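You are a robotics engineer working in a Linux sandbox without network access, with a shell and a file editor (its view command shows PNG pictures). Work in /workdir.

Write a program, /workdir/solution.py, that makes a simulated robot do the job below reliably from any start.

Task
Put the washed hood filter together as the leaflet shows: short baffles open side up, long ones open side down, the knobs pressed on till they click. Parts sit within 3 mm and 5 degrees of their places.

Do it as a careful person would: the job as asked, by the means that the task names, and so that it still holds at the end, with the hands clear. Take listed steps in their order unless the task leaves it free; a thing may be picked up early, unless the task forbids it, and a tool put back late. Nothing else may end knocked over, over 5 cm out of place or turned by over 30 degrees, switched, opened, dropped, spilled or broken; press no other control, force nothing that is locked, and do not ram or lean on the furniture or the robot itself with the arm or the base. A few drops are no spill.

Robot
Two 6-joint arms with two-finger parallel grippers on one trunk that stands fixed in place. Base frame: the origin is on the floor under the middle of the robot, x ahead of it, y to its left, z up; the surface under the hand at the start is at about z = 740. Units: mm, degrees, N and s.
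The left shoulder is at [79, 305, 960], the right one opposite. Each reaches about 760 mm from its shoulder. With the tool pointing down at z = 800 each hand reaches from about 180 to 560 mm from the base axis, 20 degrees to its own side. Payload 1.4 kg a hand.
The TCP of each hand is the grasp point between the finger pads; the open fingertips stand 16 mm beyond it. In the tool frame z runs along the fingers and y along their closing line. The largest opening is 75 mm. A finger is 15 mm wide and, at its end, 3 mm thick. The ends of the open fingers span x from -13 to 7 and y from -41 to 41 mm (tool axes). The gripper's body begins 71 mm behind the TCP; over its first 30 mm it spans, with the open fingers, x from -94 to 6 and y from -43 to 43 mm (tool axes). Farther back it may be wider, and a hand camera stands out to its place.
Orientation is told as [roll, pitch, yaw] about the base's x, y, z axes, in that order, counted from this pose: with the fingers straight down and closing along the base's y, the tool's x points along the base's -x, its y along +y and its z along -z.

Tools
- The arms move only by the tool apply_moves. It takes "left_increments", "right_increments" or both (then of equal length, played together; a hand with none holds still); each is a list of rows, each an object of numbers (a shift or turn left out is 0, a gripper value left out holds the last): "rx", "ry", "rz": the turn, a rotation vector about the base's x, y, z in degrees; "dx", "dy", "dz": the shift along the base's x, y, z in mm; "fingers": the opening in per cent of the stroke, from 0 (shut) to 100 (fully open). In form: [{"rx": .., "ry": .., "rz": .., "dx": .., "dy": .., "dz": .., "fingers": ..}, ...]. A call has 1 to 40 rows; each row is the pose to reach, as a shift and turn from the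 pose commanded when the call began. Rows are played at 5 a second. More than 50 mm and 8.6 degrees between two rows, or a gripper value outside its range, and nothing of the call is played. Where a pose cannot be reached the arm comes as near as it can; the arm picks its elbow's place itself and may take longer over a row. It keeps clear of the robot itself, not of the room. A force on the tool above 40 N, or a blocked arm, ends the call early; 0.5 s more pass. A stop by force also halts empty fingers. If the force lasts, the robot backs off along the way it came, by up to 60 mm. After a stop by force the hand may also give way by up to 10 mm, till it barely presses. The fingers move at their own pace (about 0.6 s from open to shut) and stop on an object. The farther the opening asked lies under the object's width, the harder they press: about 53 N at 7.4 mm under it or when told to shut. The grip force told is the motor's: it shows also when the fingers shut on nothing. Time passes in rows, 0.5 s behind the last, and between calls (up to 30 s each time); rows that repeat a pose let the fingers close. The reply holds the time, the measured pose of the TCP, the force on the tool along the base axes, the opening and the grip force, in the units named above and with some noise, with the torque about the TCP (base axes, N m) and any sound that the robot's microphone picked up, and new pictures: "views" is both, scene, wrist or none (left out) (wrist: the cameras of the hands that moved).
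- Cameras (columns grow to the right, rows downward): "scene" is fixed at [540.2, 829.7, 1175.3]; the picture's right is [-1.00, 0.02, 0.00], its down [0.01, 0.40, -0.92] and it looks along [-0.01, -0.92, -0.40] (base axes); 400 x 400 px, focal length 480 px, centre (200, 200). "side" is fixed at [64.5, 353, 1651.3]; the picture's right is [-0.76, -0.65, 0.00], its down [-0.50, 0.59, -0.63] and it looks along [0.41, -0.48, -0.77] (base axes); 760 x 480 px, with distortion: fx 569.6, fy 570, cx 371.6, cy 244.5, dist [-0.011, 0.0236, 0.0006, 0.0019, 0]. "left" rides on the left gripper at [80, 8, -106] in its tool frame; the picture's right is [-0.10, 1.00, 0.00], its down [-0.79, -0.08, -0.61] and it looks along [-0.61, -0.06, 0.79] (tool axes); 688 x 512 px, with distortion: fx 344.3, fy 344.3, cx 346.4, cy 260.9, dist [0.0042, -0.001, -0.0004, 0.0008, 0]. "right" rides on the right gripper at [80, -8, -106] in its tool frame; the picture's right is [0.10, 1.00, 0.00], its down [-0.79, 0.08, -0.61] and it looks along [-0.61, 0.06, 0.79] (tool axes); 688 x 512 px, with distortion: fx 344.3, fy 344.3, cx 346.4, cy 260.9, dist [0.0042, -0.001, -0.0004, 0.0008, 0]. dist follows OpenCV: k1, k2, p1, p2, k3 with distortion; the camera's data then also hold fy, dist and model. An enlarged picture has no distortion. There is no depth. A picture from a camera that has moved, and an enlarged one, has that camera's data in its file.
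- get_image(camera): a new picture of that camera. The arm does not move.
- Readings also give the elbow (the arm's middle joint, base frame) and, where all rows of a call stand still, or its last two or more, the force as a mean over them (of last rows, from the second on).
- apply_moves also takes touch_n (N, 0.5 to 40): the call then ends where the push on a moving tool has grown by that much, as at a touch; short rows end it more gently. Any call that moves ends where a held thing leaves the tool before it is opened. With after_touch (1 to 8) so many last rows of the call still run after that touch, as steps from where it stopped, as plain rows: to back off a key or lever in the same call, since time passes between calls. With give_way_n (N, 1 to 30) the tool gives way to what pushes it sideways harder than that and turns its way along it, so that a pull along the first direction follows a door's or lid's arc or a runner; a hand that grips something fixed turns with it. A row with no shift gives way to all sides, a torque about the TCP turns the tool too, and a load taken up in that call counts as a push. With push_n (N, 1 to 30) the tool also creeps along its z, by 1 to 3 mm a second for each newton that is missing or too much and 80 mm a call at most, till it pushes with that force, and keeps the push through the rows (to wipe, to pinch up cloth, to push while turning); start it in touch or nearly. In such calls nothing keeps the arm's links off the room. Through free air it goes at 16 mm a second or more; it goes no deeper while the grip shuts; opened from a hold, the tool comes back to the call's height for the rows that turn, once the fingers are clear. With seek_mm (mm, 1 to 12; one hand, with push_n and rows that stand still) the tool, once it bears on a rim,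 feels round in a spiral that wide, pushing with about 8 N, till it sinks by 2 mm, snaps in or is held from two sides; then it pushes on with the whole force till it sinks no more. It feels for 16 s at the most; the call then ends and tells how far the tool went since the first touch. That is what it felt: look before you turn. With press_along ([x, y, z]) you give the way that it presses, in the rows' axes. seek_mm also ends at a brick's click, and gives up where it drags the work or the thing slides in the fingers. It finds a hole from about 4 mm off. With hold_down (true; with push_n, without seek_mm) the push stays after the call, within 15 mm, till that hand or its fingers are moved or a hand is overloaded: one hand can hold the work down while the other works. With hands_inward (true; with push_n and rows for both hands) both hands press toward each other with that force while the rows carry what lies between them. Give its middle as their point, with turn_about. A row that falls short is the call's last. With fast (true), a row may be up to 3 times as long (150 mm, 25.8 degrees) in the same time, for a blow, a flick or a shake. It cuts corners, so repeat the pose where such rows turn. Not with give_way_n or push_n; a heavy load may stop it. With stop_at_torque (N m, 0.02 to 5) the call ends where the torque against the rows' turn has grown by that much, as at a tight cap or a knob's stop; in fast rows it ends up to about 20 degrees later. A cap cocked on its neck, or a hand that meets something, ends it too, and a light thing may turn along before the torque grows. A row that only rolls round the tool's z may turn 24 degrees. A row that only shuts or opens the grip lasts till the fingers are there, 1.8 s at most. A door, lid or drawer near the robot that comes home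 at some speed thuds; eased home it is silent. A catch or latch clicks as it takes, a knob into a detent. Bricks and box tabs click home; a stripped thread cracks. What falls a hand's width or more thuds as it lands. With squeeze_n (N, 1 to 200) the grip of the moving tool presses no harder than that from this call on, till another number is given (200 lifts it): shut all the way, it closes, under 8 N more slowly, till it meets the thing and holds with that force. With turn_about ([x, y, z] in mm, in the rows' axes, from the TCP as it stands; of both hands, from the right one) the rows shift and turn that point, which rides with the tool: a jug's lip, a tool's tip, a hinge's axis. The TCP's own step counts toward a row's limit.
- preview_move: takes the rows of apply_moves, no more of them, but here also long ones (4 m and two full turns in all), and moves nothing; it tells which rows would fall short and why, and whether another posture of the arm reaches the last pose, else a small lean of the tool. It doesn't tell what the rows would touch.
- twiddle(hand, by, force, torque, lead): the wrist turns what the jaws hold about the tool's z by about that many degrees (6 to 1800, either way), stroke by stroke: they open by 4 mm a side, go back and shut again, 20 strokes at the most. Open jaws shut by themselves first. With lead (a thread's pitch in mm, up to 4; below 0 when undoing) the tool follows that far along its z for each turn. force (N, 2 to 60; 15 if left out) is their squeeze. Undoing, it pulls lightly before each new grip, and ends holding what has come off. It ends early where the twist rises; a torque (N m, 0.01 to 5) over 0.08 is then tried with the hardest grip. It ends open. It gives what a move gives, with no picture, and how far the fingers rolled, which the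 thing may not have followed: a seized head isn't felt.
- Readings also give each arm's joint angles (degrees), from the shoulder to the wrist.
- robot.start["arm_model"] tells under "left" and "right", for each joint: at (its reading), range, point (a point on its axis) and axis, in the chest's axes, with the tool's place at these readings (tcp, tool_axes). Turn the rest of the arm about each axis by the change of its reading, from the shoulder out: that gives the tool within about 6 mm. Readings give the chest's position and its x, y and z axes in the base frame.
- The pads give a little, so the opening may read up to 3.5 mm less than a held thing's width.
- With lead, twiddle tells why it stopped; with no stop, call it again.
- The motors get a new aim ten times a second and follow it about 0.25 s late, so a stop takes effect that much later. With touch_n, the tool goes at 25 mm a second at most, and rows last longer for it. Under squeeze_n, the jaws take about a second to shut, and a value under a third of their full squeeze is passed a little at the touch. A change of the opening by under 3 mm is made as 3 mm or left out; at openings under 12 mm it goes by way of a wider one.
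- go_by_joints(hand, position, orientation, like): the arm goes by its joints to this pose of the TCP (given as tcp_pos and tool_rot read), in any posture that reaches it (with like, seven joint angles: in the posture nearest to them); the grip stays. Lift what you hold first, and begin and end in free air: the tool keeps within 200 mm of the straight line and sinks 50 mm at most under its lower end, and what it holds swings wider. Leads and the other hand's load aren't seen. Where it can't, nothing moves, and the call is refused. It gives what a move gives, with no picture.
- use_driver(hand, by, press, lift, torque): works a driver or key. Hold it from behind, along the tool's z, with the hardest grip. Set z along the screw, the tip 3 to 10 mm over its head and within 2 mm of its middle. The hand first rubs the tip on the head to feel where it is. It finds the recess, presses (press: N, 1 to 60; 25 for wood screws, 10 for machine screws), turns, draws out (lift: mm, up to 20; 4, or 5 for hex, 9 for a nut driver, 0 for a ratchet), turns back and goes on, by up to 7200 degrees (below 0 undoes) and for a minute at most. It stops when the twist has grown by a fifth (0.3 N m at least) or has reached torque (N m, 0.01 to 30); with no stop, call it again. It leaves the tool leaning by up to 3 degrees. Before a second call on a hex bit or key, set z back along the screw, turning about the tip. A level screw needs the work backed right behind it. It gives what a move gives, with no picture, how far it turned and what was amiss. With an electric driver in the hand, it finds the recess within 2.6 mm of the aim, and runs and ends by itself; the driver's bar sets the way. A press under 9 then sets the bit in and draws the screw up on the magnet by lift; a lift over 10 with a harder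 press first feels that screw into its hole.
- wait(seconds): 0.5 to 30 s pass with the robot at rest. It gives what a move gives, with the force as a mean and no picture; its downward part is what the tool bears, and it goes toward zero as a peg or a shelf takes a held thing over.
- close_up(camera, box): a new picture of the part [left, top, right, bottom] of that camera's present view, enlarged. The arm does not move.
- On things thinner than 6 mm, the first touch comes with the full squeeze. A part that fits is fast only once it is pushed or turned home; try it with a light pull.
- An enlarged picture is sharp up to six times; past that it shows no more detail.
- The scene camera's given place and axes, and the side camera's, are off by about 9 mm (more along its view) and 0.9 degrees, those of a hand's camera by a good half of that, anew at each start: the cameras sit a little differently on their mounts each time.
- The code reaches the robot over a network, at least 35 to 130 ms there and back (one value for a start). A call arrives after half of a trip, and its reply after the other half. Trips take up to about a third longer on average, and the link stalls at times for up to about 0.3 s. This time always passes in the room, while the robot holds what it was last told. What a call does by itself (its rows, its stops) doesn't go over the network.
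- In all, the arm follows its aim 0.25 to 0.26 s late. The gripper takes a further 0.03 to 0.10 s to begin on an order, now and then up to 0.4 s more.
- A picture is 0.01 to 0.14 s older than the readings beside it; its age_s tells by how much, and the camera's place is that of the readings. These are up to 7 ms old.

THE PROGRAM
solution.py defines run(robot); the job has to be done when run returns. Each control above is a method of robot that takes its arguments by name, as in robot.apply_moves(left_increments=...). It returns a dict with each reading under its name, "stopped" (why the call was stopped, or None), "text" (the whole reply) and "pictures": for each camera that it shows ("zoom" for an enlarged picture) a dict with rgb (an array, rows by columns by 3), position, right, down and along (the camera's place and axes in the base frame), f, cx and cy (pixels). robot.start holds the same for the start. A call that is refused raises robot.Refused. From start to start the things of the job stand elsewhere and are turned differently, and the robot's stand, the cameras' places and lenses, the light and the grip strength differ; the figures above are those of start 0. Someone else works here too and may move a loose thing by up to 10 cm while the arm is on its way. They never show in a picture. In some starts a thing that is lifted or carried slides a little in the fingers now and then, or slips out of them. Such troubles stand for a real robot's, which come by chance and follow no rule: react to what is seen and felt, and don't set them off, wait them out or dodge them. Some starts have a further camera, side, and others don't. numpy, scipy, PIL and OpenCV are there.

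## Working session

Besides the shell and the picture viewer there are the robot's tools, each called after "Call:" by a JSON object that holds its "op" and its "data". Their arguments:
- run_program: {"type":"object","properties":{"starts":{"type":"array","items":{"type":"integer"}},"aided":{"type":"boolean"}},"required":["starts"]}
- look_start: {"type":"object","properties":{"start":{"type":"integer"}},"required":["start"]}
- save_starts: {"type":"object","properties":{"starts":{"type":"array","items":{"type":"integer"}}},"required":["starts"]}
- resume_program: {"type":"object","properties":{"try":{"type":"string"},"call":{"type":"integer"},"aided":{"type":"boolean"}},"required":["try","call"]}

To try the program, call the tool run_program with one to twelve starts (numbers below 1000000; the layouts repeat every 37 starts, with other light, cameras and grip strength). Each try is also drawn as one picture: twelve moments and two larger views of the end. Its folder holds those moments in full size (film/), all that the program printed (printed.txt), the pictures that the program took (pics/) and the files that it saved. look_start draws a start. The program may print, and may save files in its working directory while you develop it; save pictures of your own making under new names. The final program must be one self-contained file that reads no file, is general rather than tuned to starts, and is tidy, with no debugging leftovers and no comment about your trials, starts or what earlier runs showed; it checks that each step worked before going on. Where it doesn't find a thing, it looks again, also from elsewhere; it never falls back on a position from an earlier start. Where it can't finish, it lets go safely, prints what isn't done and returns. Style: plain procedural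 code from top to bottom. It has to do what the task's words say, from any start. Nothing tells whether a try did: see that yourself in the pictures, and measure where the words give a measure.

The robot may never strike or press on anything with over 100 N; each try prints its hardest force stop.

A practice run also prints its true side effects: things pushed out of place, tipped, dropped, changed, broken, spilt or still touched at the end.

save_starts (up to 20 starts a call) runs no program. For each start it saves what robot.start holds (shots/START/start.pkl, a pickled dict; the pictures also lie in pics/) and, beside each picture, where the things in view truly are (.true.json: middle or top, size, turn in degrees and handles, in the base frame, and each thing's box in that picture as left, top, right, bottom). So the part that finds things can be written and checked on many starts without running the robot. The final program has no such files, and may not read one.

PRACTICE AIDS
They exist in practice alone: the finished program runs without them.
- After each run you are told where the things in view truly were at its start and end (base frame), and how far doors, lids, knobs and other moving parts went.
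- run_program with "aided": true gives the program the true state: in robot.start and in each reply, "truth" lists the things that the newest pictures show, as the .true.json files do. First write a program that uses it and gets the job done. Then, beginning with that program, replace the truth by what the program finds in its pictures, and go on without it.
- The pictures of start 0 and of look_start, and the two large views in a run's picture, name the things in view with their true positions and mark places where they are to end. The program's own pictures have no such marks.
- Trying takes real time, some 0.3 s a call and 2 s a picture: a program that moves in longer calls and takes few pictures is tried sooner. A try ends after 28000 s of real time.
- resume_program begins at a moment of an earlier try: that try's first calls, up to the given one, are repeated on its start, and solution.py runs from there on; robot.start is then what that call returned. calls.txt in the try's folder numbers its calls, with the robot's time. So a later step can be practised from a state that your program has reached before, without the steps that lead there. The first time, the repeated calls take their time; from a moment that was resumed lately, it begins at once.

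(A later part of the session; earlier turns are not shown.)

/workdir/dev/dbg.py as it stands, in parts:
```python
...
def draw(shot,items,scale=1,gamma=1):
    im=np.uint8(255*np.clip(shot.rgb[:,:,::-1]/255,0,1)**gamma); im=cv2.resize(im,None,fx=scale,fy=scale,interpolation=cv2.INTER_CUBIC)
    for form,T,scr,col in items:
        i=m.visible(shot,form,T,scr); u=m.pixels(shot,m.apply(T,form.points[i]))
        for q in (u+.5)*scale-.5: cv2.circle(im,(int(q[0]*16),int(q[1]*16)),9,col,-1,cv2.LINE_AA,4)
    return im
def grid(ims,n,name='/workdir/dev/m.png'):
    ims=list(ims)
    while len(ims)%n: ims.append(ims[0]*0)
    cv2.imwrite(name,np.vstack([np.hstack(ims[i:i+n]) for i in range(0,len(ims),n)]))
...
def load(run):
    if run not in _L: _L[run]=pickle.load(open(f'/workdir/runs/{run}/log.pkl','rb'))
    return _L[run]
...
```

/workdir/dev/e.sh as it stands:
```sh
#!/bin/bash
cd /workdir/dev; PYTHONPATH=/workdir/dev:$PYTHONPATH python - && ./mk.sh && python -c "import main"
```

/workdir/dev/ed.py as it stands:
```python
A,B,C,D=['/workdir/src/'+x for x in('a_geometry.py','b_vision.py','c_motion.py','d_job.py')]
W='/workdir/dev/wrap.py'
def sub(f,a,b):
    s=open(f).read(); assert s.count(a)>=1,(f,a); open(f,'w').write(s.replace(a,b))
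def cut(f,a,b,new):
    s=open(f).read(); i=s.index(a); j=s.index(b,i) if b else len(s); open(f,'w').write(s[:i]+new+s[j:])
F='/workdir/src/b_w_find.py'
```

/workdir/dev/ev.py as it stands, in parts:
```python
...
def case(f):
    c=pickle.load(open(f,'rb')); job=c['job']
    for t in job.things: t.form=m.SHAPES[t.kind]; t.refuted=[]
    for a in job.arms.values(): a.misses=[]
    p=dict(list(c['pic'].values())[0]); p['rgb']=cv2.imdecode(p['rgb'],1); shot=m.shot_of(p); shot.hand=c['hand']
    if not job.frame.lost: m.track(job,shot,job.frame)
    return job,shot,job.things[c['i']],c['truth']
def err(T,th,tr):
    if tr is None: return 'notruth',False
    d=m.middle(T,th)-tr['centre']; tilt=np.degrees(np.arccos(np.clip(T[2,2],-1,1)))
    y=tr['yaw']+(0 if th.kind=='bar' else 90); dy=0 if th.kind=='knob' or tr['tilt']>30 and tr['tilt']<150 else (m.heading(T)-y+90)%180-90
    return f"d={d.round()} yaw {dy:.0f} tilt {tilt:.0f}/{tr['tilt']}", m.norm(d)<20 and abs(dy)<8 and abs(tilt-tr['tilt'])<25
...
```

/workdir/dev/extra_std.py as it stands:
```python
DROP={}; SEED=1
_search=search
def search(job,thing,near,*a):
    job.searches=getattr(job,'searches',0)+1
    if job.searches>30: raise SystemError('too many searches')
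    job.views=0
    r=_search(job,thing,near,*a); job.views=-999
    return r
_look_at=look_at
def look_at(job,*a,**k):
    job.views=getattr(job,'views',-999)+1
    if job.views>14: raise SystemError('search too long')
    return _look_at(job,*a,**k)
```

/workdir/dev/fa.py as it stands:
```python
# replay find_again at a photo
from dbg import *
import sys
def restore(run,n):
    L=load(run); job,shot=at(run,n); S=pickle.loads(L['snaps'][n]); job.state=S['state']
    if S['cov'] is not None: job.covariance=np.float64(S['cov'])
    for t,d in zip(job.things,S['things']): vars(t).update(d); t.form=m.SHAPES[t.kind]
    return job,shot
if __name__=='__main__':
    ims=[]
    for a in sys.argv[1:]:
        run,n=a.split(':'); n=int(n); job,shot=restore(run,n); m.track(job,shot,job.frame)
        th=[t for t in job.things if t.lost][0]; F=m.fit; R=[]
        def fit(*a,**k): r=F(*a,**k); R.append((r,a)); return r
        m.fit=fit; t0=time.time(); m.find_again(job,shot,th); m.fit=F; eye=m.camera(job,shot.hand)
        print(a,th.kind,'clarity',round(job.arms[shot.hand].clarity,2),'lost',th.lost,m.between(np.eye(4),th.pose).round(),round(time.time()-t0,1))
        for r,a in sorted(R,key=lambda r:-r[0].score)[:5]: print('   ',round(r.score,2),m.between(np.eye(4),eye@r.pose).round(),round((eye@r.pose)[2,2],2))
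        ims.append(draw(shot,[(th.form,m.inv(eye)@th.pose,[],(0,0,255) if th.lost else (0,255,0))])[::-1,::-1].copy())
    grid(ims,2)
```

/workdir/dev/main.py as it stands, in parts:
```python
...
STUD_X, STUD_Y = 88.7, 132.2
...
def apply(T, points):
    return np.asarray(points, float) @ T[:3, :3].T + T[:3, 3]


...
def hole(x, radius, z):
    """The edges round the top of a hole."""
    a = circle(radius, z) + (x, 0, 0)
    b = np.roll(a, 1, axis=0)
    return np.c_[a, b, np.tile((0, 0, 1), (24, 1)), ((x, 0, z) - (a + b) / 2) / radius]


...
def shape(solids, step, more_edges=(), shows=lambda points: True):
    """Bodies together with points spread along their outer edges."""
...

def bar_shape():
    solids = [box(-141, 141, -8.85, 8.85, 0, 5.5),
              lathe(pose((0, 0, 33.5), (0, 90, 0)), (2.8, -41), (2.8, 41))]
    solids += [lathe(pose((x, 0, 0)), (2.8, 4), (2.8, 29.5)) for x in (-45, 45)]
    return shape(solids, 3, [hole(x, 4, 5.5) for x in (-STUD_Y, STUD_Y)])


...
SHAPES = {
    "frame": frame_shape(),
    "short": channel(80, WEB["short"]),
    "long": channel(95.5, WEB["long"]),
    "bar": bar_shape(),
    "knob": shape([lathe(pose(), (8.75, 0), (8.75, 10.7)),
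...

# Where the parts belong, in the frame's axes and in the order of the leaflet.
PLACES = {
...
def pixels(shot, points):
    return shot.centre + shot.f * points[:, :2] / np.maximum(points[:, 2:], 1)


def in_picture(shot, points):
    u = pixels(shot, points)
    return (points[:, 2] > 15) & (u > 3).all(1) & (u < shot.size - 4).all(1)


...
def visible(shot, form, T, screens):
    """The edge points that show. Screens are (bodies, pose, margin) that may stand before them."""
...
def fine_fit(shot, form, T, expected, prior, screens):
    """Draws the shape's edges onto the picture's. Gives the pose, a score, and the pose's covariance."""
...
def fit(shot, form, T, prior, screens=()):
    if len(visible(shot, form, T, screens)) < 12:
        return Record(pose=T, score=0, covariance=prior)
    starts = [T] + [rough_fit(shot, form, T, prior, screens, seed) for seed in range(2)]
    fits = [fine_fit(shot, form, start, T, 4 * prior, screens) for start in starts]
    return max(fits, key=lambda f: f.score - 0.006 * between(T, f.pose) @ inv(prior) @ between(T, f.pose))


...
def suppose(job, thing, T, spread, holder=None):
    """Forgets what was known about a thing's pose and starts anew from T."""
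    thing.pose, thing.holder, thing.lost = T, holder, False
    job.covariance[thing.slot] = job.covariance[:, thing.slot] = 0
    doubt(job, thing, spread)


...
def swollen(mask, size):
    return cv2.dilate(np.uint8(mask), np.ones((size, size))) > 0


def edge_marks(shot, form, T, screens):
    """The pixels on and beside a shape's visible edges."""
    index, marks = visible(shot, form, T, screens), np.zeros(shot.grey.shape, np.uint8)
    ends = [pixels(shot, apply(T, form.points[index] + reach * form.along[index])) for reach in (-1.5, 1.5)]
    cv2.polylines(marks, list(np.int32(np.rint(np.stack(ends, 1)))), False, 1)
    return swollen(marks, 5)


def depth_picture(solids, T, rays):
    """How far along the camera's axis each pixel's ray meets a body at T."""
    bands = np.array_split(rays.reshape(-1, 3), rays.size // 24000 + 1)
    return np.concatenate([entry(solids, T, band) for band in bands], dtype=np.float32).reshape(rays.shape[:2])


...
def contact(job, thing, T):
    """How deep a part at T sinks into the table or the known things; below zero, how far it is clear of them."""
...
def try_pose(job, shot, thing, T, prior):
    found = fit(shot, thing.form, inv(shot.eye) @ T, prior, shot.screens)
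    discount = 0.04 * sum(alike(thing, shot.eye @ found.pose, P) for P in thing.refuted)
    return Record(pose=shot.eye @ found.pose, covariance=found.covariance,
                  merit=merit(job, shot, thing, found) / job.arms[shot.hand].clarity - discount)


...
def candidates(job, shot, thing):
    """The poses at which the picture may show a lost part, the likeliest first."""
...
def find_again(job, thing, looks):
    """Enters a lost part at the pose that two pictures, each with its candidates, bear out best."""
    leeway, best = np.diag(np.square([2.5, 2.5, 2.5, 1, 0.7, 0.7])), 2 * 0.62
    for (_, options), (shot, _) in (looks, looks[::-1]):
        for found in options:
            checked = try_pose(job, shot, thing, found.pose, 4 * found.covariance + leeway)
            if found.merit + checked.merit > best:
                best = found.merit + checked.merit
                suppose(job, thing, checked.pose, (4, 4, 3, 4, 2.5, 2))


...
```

```bash
cd /workdir/dev; python3 ds.py 025_start4 025_start5 029 030 | grep bar; cat > ev7.py <<'X'
# two-look evaluation: ev7.py run:a:b ...
from ev import *
def two(a):
    run,i,j=a.split(':'); looks=[]
    for n in (i,j):
        job,shot,th,tr=case(f'cases/{run}_{n}.pkl'); looks.append((shot,m.candidates(job,shot,th)))
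    out=[a]
    for shot,o in looks: out+=['   %.2f %s c%.0f'%(f.merit,err(f.pose,th,tr),m.contact(job,th,f.pose)) for f in o[:3]]+['']
    m.find_again(job,th,looks); out.append(f"  => {'miss' if th.lost else err(th.pose,th,tr)}")
    ims=[draw(s,[] if th.lost else [(th.form,m.inv(s.eye)@th.pose,[],(0,255,0))],1,.9)[::-1,::-1].copy() for s,_ in looks]
    return out,ims
if __name__=='__main__':
    import multiprocessing as mp
    with mp.Pool(2) as P: R=P.map(two,sys.argv[1:],1)
    for o,_ in R: print(*(o if len(R)<5 else (o[0],o[-1])),sep='\n' if len(R)<5 else ' ')
    grid(sum([r[1] for r in R[:3]],[]),2)
X
python3 ev7.py 029_start52:2:4 029_start52:19:21 030_start54:2:4
```

```text
025_start41 335 drop bar11 (array([351., -42., 761.]), -86, 0)
025_start41 337 drop bar11 (array([351., -42., 761.]), -86, 0)
025_start43 370 drop bar11 (array([358.,  63., 761.]), -88, 0)
025_start43 372 drop bar11 (array([358.,  63., 761.]), -88, 0)
025_start47 392 moved bar11 (array([472.,  31., 785.]), -101, 0)
025_start47 394 moved bar11 (array([472.,  31., 785.]), -101, 0)
025_start47 405 drop bar11 (array([466.,  42., 785.]), -98, 0)
025_start47 407 drop bar11 (array([466.,  42., 785.]), -98, 0)
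025_start47 450 moved bar11 (array([511.,  18., 772.]), -96, 103)
025_start47 453 moved bar11 (array([511.,  18., 772.]), -96, 103)
025_start47 455 moved bar11 (array([511.,  18., 772.]), -96, 103)
025_start47 458 moved bar11 (array([511.,  17., 772.]), -96, 103)
025_start47 460 moved bar11 (array([511.,  17., 772.]), -96, 103)
025_start47 476 moved bar11 (array([360.,  71., 749.]), -84, 103)
025_start47 478 moved bar11 (array([360.,  71., 749.]), -84, 103)
025_start47 494 moved bar11 (array([359.,  67., 749.]), -84, 103)
025_start47 496 moved bar11 (array([359.,  67., 749.]), -84, 103)
025_start47 499 moved bar11 (array([359.,  67., 749.]), -84, 103)
025_start47 501 moved bar11 (array([359.,  67., 749.]), -84, 103)
025_start47 517 moved bar11 (array([374.,  60., 756.]), -88, 78)
025_start47 519 moved bar11 (array([374.,  60., 756.]), -88, 78)
025_start47 534 moved bar11 (array([339.,  64., 761.]), -93, 0)
025_start47 536 moved bar11 (array([339.,  64., 761.]), -93, 0)
025_start47 585 moved bar11 (array([482.,  38., 784.]), -93, 1)
025_start47 587 moved bar11 (array([482.,  38., 784.]), -93, 1)
025_start49 284 drop bar10 (array([552.,  73., 773.]), -87, 103)
025_start49 286 drop bar10 (array([550.,  73., 773.]), -87, 103)
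025_start49 301 moved bar10 (array([604., 449., 772.]), -87, 0)
025_start49 303 moved bar10 (array([604., 450., 772.]), -87, 0)
025_start52 260 drop bar11 (array([374.,  81., 758.]), -90, 87)
025_start52 262 drop bar11 (array([373.,  81., 758.]), -90, 87)
025_start52 273 moved bar11 (array([373.,  81., 758.]), -90, 87)
025_start52 275 moved bar11 (array([373.,  81., 758.]), -90, 87)
025_start52 292 moved bar11 (array([581., 456., 754.]), 92, 124)
025_start52 294 moved bar11 (array([580., 456., 754.]), 92, 124)
025_start52 309 moved bar11 (array([336., 111., 761.]), -91, 0)
025_start52 312 moved bar11 (array([336., 111., 761.]), -91, 0)
025_start52 315 moved bar11 (array([336., 111., 761.]), -91, 0)
025_start52 317 moved bar11 (array([336., 111., 761.]), -91, 0)
025_start54 338 drop bar10 (array([414., 148., 756.]), -88, 158)
025_start54 340 drop bar10 (array([414., 148., 756.]), -88, 158)
025_start54 356 moved bar10 (array([266., 165., 819.]), -36, 29)
025_start54 359 moved bar10 (array([267., 165., 819.]), -36, 29)
025_start54 362 moved bar10 (array([267., 165., 819.]), -36, 29)
025_start54 364 moved bar10 (array([268., 165., 819.]), -36, 29)
029_start52 2 moved bar11 (array([374.,  81., 758.]), -90, 87)
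029_start52 4 moved bar11 (array([374.,  81., 758.]), -90, 87)
029_start52 19 moved bar11 (array([466., 450., 749.]), 7, 103)
029_start52 21 moved bar11 (array([466., 450., 749.]), 7, 103)
029_start52 33 moved bar11 (array([467., 448., 749.]), 7, 103)
029_start52 35 moved bar11 (array([467., 448., 749.]), 7, 103)
029_start52 45 moved bar11 (array([467., 448., 749.]), 7, 103)
029_start52 47 moved bar11 (array([467., 448., 749.]), 7, 103)
029_start52 58 moved bar11 (array([467., 447., 749.]), 7, 103)
029_start52 60 moved bar11 (array([467., 447., 749.]), 7, 103)
029_start52 73 moved bar11 (array([467., 447., 749.]), 7, 103)
029_start52 75 moved bar11 (array([467., 447., 749.]), 7, 103)
029_start52 92 moved bar11 (array([458., 424., 761.]), 4, 0)
029_start52 94 moved bar11 (array([458., 424., 761.]), 4, 0)
030_start54 2 moved bar10 (array([414., 148., 756.]), -88, 158)
030_start54 4 moved bar10 (array([414., 148., 756.]), -88, 158)
030_start54 17 moved bar10 (array([414., 148., 756.]), -89, 158)
030_start54 19 moved bar10 (array([415., 148., 756.]), -89, 158)
030_start54 34 moved bar10 (array([307., 157., 762.]), -90, 0)
030_start54 36 moved bar10 (array([307., 157., 762.]), -90, 0)
029_start52:2:4
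   1.03 ('d=[-28.  -4.  -3.] yaw 0 tilt 106/87', np.False_) c2
   1.03 ('d=[ 1. -1.  4.] yaw 0 tilt 77/87', np.True_) c-1
   0.66 ('d=[-30.   2.   9.] yaw 0 tilt 114/87', np.False_) c0

   0.95 ('d=[-27.   2.  -3.] yaw 0 tilt 113/87', np.False_) c3
   0.69 ('d=[-31.   7.   7.] yaw 0 tilt 116/87', np.False_) c-1
   0.66 ('d=[0. 0. 1.] yaw 0 tilt 88/87', np.True_) c0

  => ('d=[-27.   2.  -3.] yaw 0 tilt 113/87', np.False_)
029_start52:19:21
   0.81 ('d=[-12.   3.  22.] yaw 0 tilt 97/103', np.False_) c-6
   0.78 ('d=[-9.  3. 16.] yaw 0 tilt 94/103', np.True_) c-7

   1.00 ('d=[ 2. -1. -3.] yaw 0 tilt 113/103', np.True_) c7
   1.00 ('d=[-3. -0.  1.] yaw 0 tilt 117/103', np.True_) c4

  => ('d=[-7. -0. 15.] yaw 0 tilt 113/103', np.True_)
030_start54:2:4
   0.82 ('d=[10.  4. 20.] yaw -0 tilt 15/158', np.False_) c1
   0.80 ('d=[ 8.  7. 27.] yaw -2 tilt 17/158', np.False_) c1
   0.77 ('d=[-4. -1.  0.] yaw -0 tilt 158/158', np.True_) c6

   0.79 ('d=[-3. -1.  0.] yaw -1 tilt 158/158', np.True_) c5
   0.78 ('d=[ 8. -0. 29.] yaw -1 tilt 18/158', np.False_) c-2
   0.72 ('d=[-7. -1. 10.] yaw -3 tilt 159/158', np.True_) c-2

  => ('d=[-3. -1.  0.] yaw -1 tilt 158/158', np.True_)
```

View /workdir/dev/m.png

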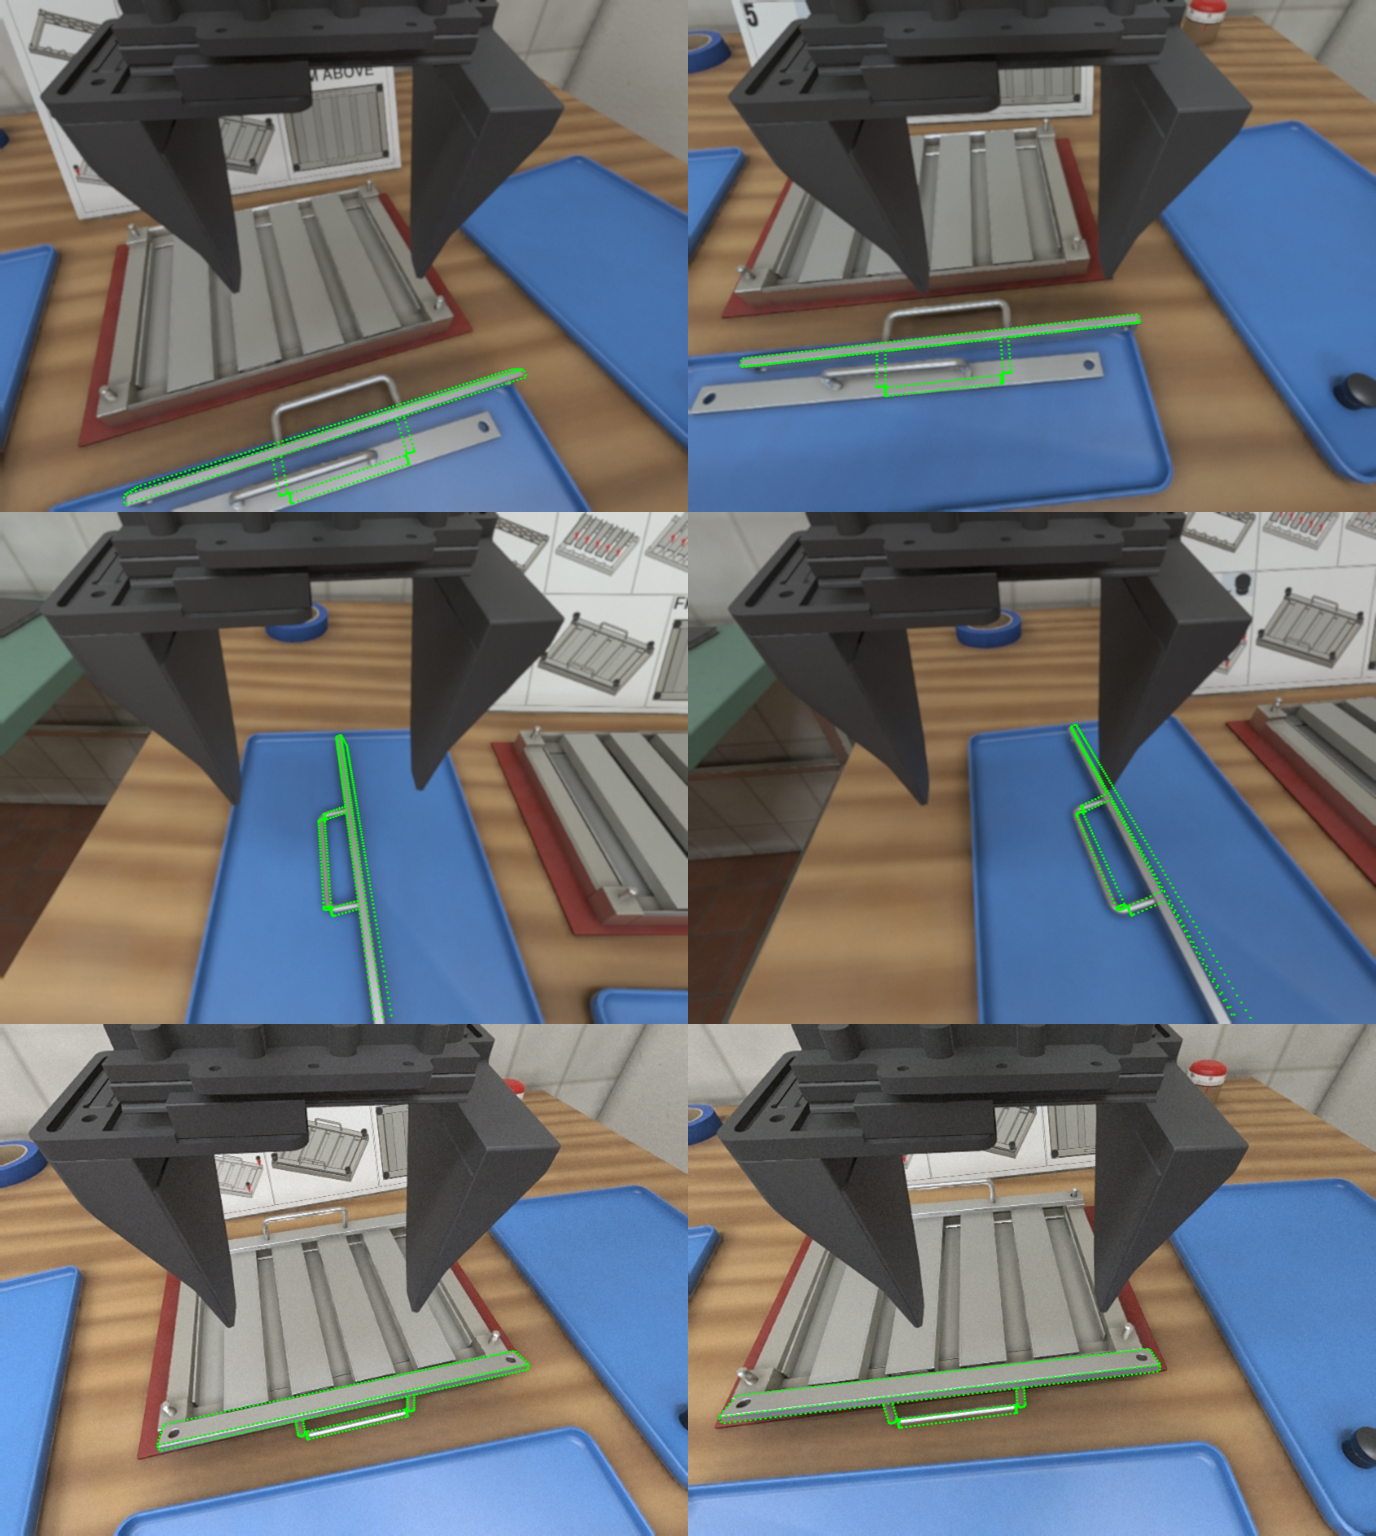

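```bash
cd /workdir/dev; cat > pairs.py <<'X'
import glob,pickle,sys,re,collections
G=collections.defaultdict(list)
for f in glob.glob('cases/*.pkl'):
    c=pickle.load(open(f,'rb')); run,n=f[6:-4].rsplit('_',1)
    if c['truth'] and c['job'].things[c['i']].kind in sys.argv[1].split(',') and c['truth']['tilt']>=float(sys.argv[2]): G[run].append((int(n),c['hand']))
out=[]
for run,v in sorted(G.items()):
    v.sort(); i=0
    while i<len(v)-1:
        if v[i+1][0]-v[i][0]<=3 and v[i][1]==v[i+1][1]: out.append(f'{run}:{v[i][0]}:{v[i+1][0]}'); i+=2
        else: i+=1
print(*out)
X
python3 pairs.py bar 0 | tr ' ' '\n' | grep -vE "029_start52:(33|45|73)|025_start52:(260|309|315)|025_start54:(338|356|362)|025_start47:(494|455)" > /tmp/barpairs; wc -l /tmp/barpairs; time python3 ev7.py $(cat /tmp/barpairs) > /tmp/ev_a.txt; cat /tmp/ev_a.txt
```

```text
0 /tmp/barpairsTraceback (most recent call last):
  File "/workdir/dev/pairs.py", line 5, in <module>
    if c['truth'] and c['job'].things[c['i']].kind in sys.argv[1].split(',') and c['truth']['tilt']>=float(sys.argv[2]): G[run].append((int(n),c['hand']))
                      ~^^^^^^^
KeyError: 'job'
Traceback (most recent call last):
  File "/workdir/dev/ev7.py", line 16, in <module>
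    grid(sum([r[1] for r in R[:3]],[]),2)
    ~~~~^^^^^^^^^^^^^^^^^^^^^^^^^^^^^^^^^
  File "/workdir/dev/dbg.py", line 12, in grid
    cv2.imwrite(name,np.vstack([np.hstack(ims[i:i+n]) for i in range(0,len(ims),n)]))
                     ~~~~~~~~~^^^^^^^^^^^^^^^^^^^^^^^^^^^^^^^^^^^^^^^^^^^^^^^^^^^^^^
ValueError: need at least one array to concatenate

real	0m0.614s
user	0m0.471s
sys	0m0.056s
```

```bash
cd /workdir/dev; sed -i "s/if c\['truth'\] and/if 'job' in c and c['truth'] and/" pairs.py; python3 pairs.py bar 0 | tr ' ' '\n' | grep -vE "029_start52:(33|45|73)|025_start52:(260|309|315)|025_start54:(338|356|362)|025_start47:(494|455)" > /tmp/barpairs; wc -l /tmp/barpairs; time python3 ev7.py $(cat /tmp/barpairs) > /tmp/ev_a.txt; cat /tmp/ev_a.txt
```

```text
22 /tmp/barpairs
025_start41:335:337   => ('d=[ 0. -1.  1.] yaw -0 tilt 1/0', np.True_)
025_start43:370:372   => ('d=[-2. -0.  1.] yaw -1 tilt 5/0', np.True_)
025_start47:392:394   => ('d=[ 3.  0. -4.] yaw 2 tilt 6/0', np.True_)
025_start47:405:407   => ('d=[ 4.  2. -5.] yaw 1 tilt 5/0', np.True_)
025_start47:453:455   => ('d=[ 0. -1. -0.] yaw 0 tilt 105/103', np.True_)
025_start47:458:460   => ('d=[ 4. -1. -4.] yaw 0 tilt 101/103', np.True_)
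025_start47:476:478   => ('d=[-4.  0.  0.] yaw 0 tilt 109/103', np.True_)
025_start47:499:501   => ('d=[ 0. -2.  2.] yaw 0 tilt 101/103', np.True_)
025_start47:517:519   => ('d=[-1. -2.  1.] yaw 0 tilt 78/78', np.True_)
025_start47:534:536   => ('d=[-3. -2.  1.] yaw 0 tilt 5/0', np.True_)
025_start47:585:587   => ('d=[ 3.  3. -3.] yaw 0 tilt 4/1', np.True_)
025_start49:284:286   => ('d=[ 1.  0. -1.] yaw 0 tilt 108/103', np.True_)
025_start49:301:303   => ('d=[ 5. -2. -4.] yaw -2 tilt 5/0', np.True_)
025_start52:273:275   => ('d=[-28.   4.  -0.] yaw 0 tilt 114/87', np.False_)
025_start52:292:294   => ('d=[-7.  4.  6.] yaw 0 tilt 138/124', np.True_)
029_start52:2:4   => ('d=[-27.   2.  -3.] yaw 0 tilt 113/87', np.False_)
029_start52:19:21   => ('d=[-7. -0. 15.] yaw 0 tilt 113/103', np.True_)
029_start52:58:60   => ('d=[-9. -1. 15.] yaw 0 tilt 112/103', np.True_)
029_start52:92:94   => ('d=[-12.  -3.   3.] yaw -0 tilt 10/0', np.True_)
030_start54:2:4   => ('d=[-3. -1.  0.] yaw -1 tilt 158/158', np.True_)
030_start54:17:19   => ('d=[-4. -0.  0.] yaw 0 tilt 159/158', np.True_)
030_start54:34:36   => ('d=[-2. -0.  1.] yaw 0 tilt 1/0', np.True_)
real	7m59.913s
user	14m37.450s
sys	0m5.225s
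```

```bash
cd /workdir; dev/e.sh <<'X'
from ed import *
sub(A,'''def bar_shape():
''','''def bar_shape(handle_weight=1):
''')
sub(A,'''    return shape(solids, 3, [hole(x, 4, 5.5) for x in (-STUD_Y, STUD_Y)])
''','''    form = shape(solids, 3, [hole(x, 4, 5.5) for x in (-STUD_Y, STUD_Y)])
    form.weight[form.points[:, 2] > 6] *= handle_weight
    return form
''')
sub(A,'''# Where the parts belong,''','''SOUGHT = dict(SHAPES, bar=bar_shape(3))   # only its handle tells which way round a fallen bar lies

# Where the parts belong,''')
sub(F,"found = fit(shot, thing.form, inv(shot.eye) @ T, prior, shot.screens)","found = fit(shot, SOUGHT[thing.kind], inv(shot.eye) @ T, prior, shot.screens)")
sub(F,"suppose(job, thing, checked.pose, (4, 4, 3, 4, 2.5, 2))","suppose(job, thing, max(checked, found, key=lambda f: f.merit).pose, (4, 4, 3, 4, 2.5, 2))")
X
cd dev; time python3 ev7.py 029_start52:2:4 029_start52:19:21 030_start54:2:4 025_start47:392:394;  python3 ev7.py 029_start52:92:94 025_start49:301:303 025_start52:273:275 025_start49:284:286 025_start41:335:337 025_start47:453:455
```

```text
029_start52:2:4
   0.85 ('d=[-28.  -6.  -2.] yaw 0 tilt 106/87', np.False_) c3
   0.80 ('d=[ 3. -1. -1.] yaw 0 tilt 74/87', np.True_) c5
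   0.79 ('d=[ 0. -1. -1.] yaw 0 tilt 88/87', np.True_) c0

   0.75 ('d=[-26.  -1.  -5.] yaw 0 tilt 116/87', np.False_) c3
   0.70 ('d=[-29.  -3.   1.] yaw 0 tilt 113/87', np.False_) c3
   0.63 ('d=[-0.  0.  1.] yaw 0 tilt 90/87', np.True_) c-0

  => ('d=[-28.  -6.  -2.] yaw 0 tilt 106/87', np.False_)
029_start52:19:21
   0.77 ('d=[-11.   3.  20.] yaw 0 tilt 97/103', np.False_) c-3
   0.66 ('d=[-7. -0. 15.] yaw 0 tilt 113/103', np.True_) c-7

   0.89 ('d=[ 2. -1. -4.] yaw 0 tilt 113/103', np.True_) c8

  => ('d=[ 2. -1. -4.] yaw 0 tilt 113/103', np.True_)
030_start54:2:4
   0.76 ('d=[-4. -1. -0.] yaw -0 tilt 158/158', np.True_) c6
   0.58 ('d=[-2. 10. 15.] yaw -1 tilt 38/158', np.False_) c2
   0.45 ('d=[ 3.  8. 20.] yaw -2 tilt 13/158', np.False_) c2


  => ('d=[-3. -1.  0.] yaw -1 tilt 158/158', np.True_)
025_start47:392:394
   0.74 ('d=[ 1. -1. -4.] yaw 2 tilt 5/0', np.True_) c3
   0.69 ('d=[-3. -5.  1.] yaw 2 tilt 6/0', np.True_) c2
   0.50 ('d=[ -6. -11.   2.] yaw 5 tilt 7/0', np.True_) c3

   0.66 ('d=[ 2. -1. -4.] yaw -1 tilt 5/0', np.True_) c4
   0.58 ('d=[ -6.   2. -23.] yaw 1 tilt 179/0', np.False_) c3
   0.46 ('d=[ -5.   6. -16.] yaw -3 tilt 166/0', np.False_) c2

  => ('d=[ 1. -1. -4.] yaw 2 tilt 5/0', np.True_)
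029_start52:92:94   => ('d=[-1. -2.  1.] yaw 0 tilt 10/0', np.True_)
025_start49:301:303   => ('d=[ 4. -0. -3.] yaw 1 tilt 3/0', np.True_)
025_start52:273:275   => ('d=[-26.  -4.  -2.] yaw 0 tilt 117/87', np.False_)
025_start49:284:286   => miss
025_start41:335:337   => ('d=[-0. -1.  1.] yaw 0 tilt 1/0', np.True_)
025_start47:453:455   => ('d=[ 7.  1. -4.] yaw 0 tilt 104/103', np.True_)
real	1m26.706s
user	2m33.505s
sys	0m1.125s
```

```bash
cd /workdir/dev; cat > ev8.py <<'X'
from ev import *
from main import *
ims=[]
for a in sys.argv[1:]:
    job,shot,th,tr=case(f'cases/{a}.pkl'); O=m.candidates(job,shot,th)
    for f in [f for f in O if not err(f.pose,th,tr)[1]][:1]+[f for f in O if err(f.pose,th,tr)[1]][:1]:
        P=inv(shot.eye)@f.pose; form=th.form
        found=fine_fit(shot,form,P,P,np.eye(6)*.01,shot.screens); T=f.pose
        u = np.clip(pixels(shot, apply(found.pose, form.corners)), 0, shot.size - 1).astype(int)[:, ::-1]
        part = tuple(slice(max(low - 9, 0), high + 10) for low, high in zip(u.min(0), u.max(0)))
        inside = depth_picture(form.solids, found.pose, shot.rays[part]) < shot.depth[part]
        around = swollen(inside, 15) & ~swollen(inside, 4)
        shown = len(visible(shot, form, found.pose, shot.screens)) / (len(visible(shot, form, found.pose, [])) + 1)* in_picture(shot, apply(found.pose, form.points)).mean()
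        plain = ~swollen(~inside, 5) & ~edge_marks(shot, form, found.pose, shot.screens)[part]
        print(a,err(f.pose,th,tr),'merit %.2f score %.2f shown %.2f lines %.2f nongrey %.2f in %.2f around %.2f'%(f.merit,found.score,shown,(shot.lines[part][plain].sum() + 2) / (plain.sum() + 20),0.3 * (1 - shot.grey[part][inside].mean()),.1*shot.stray[part][inside].mean(),.6*shot.stray[part][around].mean()))
        im=draw(shot,[(form,P,shot.screens,(0,255,0))],2.5,1); c=cv2.getRectSubPix(im,(680,340),tuple(map(float,2.5*pixels(shot,apply(P,[(0,0,10)]))[0])))[::-1,::-1].copy(); ims.append(c)
    ims+= [np.dstack([cv2.resize(np.uint8(255*x),(680,340))]*3)[::-1,::-1] for x in (shot.stray,shot.grey)]
grid(ims,2)
X
python3 ev8.py 029_start52_4 025_start49_284
```

```text
029_start52_4 ('d=[-26.  -1.  -5.] yaw 0 tilt 116/87', np.False_) merit 0.75 score 0.78 shown 0.73 lines 0.10 nongrey 0.02 in 0.08 around 0.03
029_start52_4 ('d=[-0.  0.  1.] yaw 0 tilt 90/87', np.True_) merit 0.63 score 0.54 shown 1.00 lines 0.04 nongrey 0.10 in 0.05 around 0.02
025_start49_284 ('d=[-20.   3.  18.] yaw 0 tilt 13/103', np.False_) merit 0.45 score 0.49 shown 1.00 lines 0.10 nongrey 0.00 in 0.01 around 0.01
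```

View /workdir/dev/m.png

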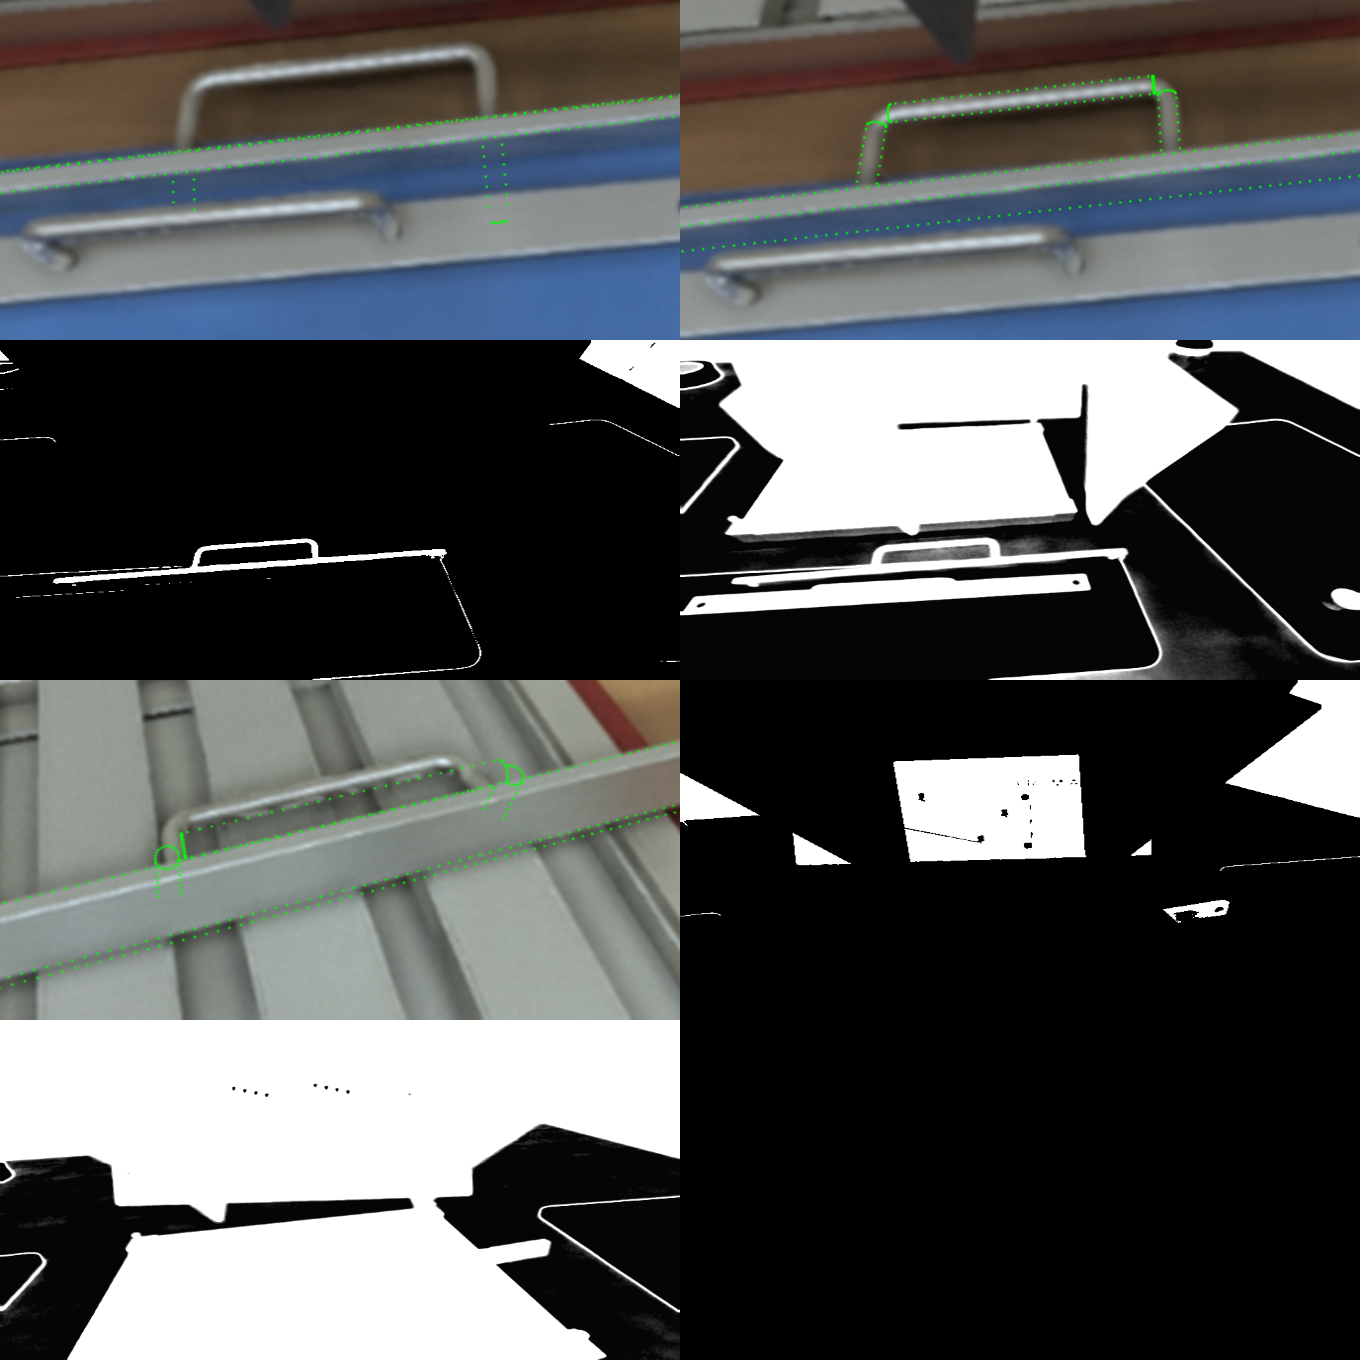

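```bash
cd /workdir; cp dev/extra_std.py dev/extra.py; dev/e.sh <<'X'
from ed import *
sub(A,'''def bar_shape(handle_weight=1):
''','''def bar_shape():
''')
sub(A,'''    form = shape(solids, 3, [hole(x, 4, 5.5) for x in (-STUD_Y, STUD_Y)])
    form.weight[form.points[:, 2] > 6] *= handle_weight
    return form
''','''    return shape(solids, 3, [hole(x, 4, 5.5) for x in (-STUD_Y, STUD_Y)])
''')
sub(A,'''SOUGHT = dict(SHAPES, bar=bar_shape(3))   # only its handle tells which way round a fallen bar lies

''','')
sub(F,"SOUGHT[thing.kind]","thing.form")
X
free -m; ls runs | tail -12
```

```text
               total        used        free      shared  buff/cache   available
Mem:            3984         383        3328          13         506        3600
Swap:              0           0           0
024_start51
024_start55
025_start39
025_start41
025_start43
025_start47
025_start49
025_start52
025_start54
025_start83
029_start52
030_start54
```

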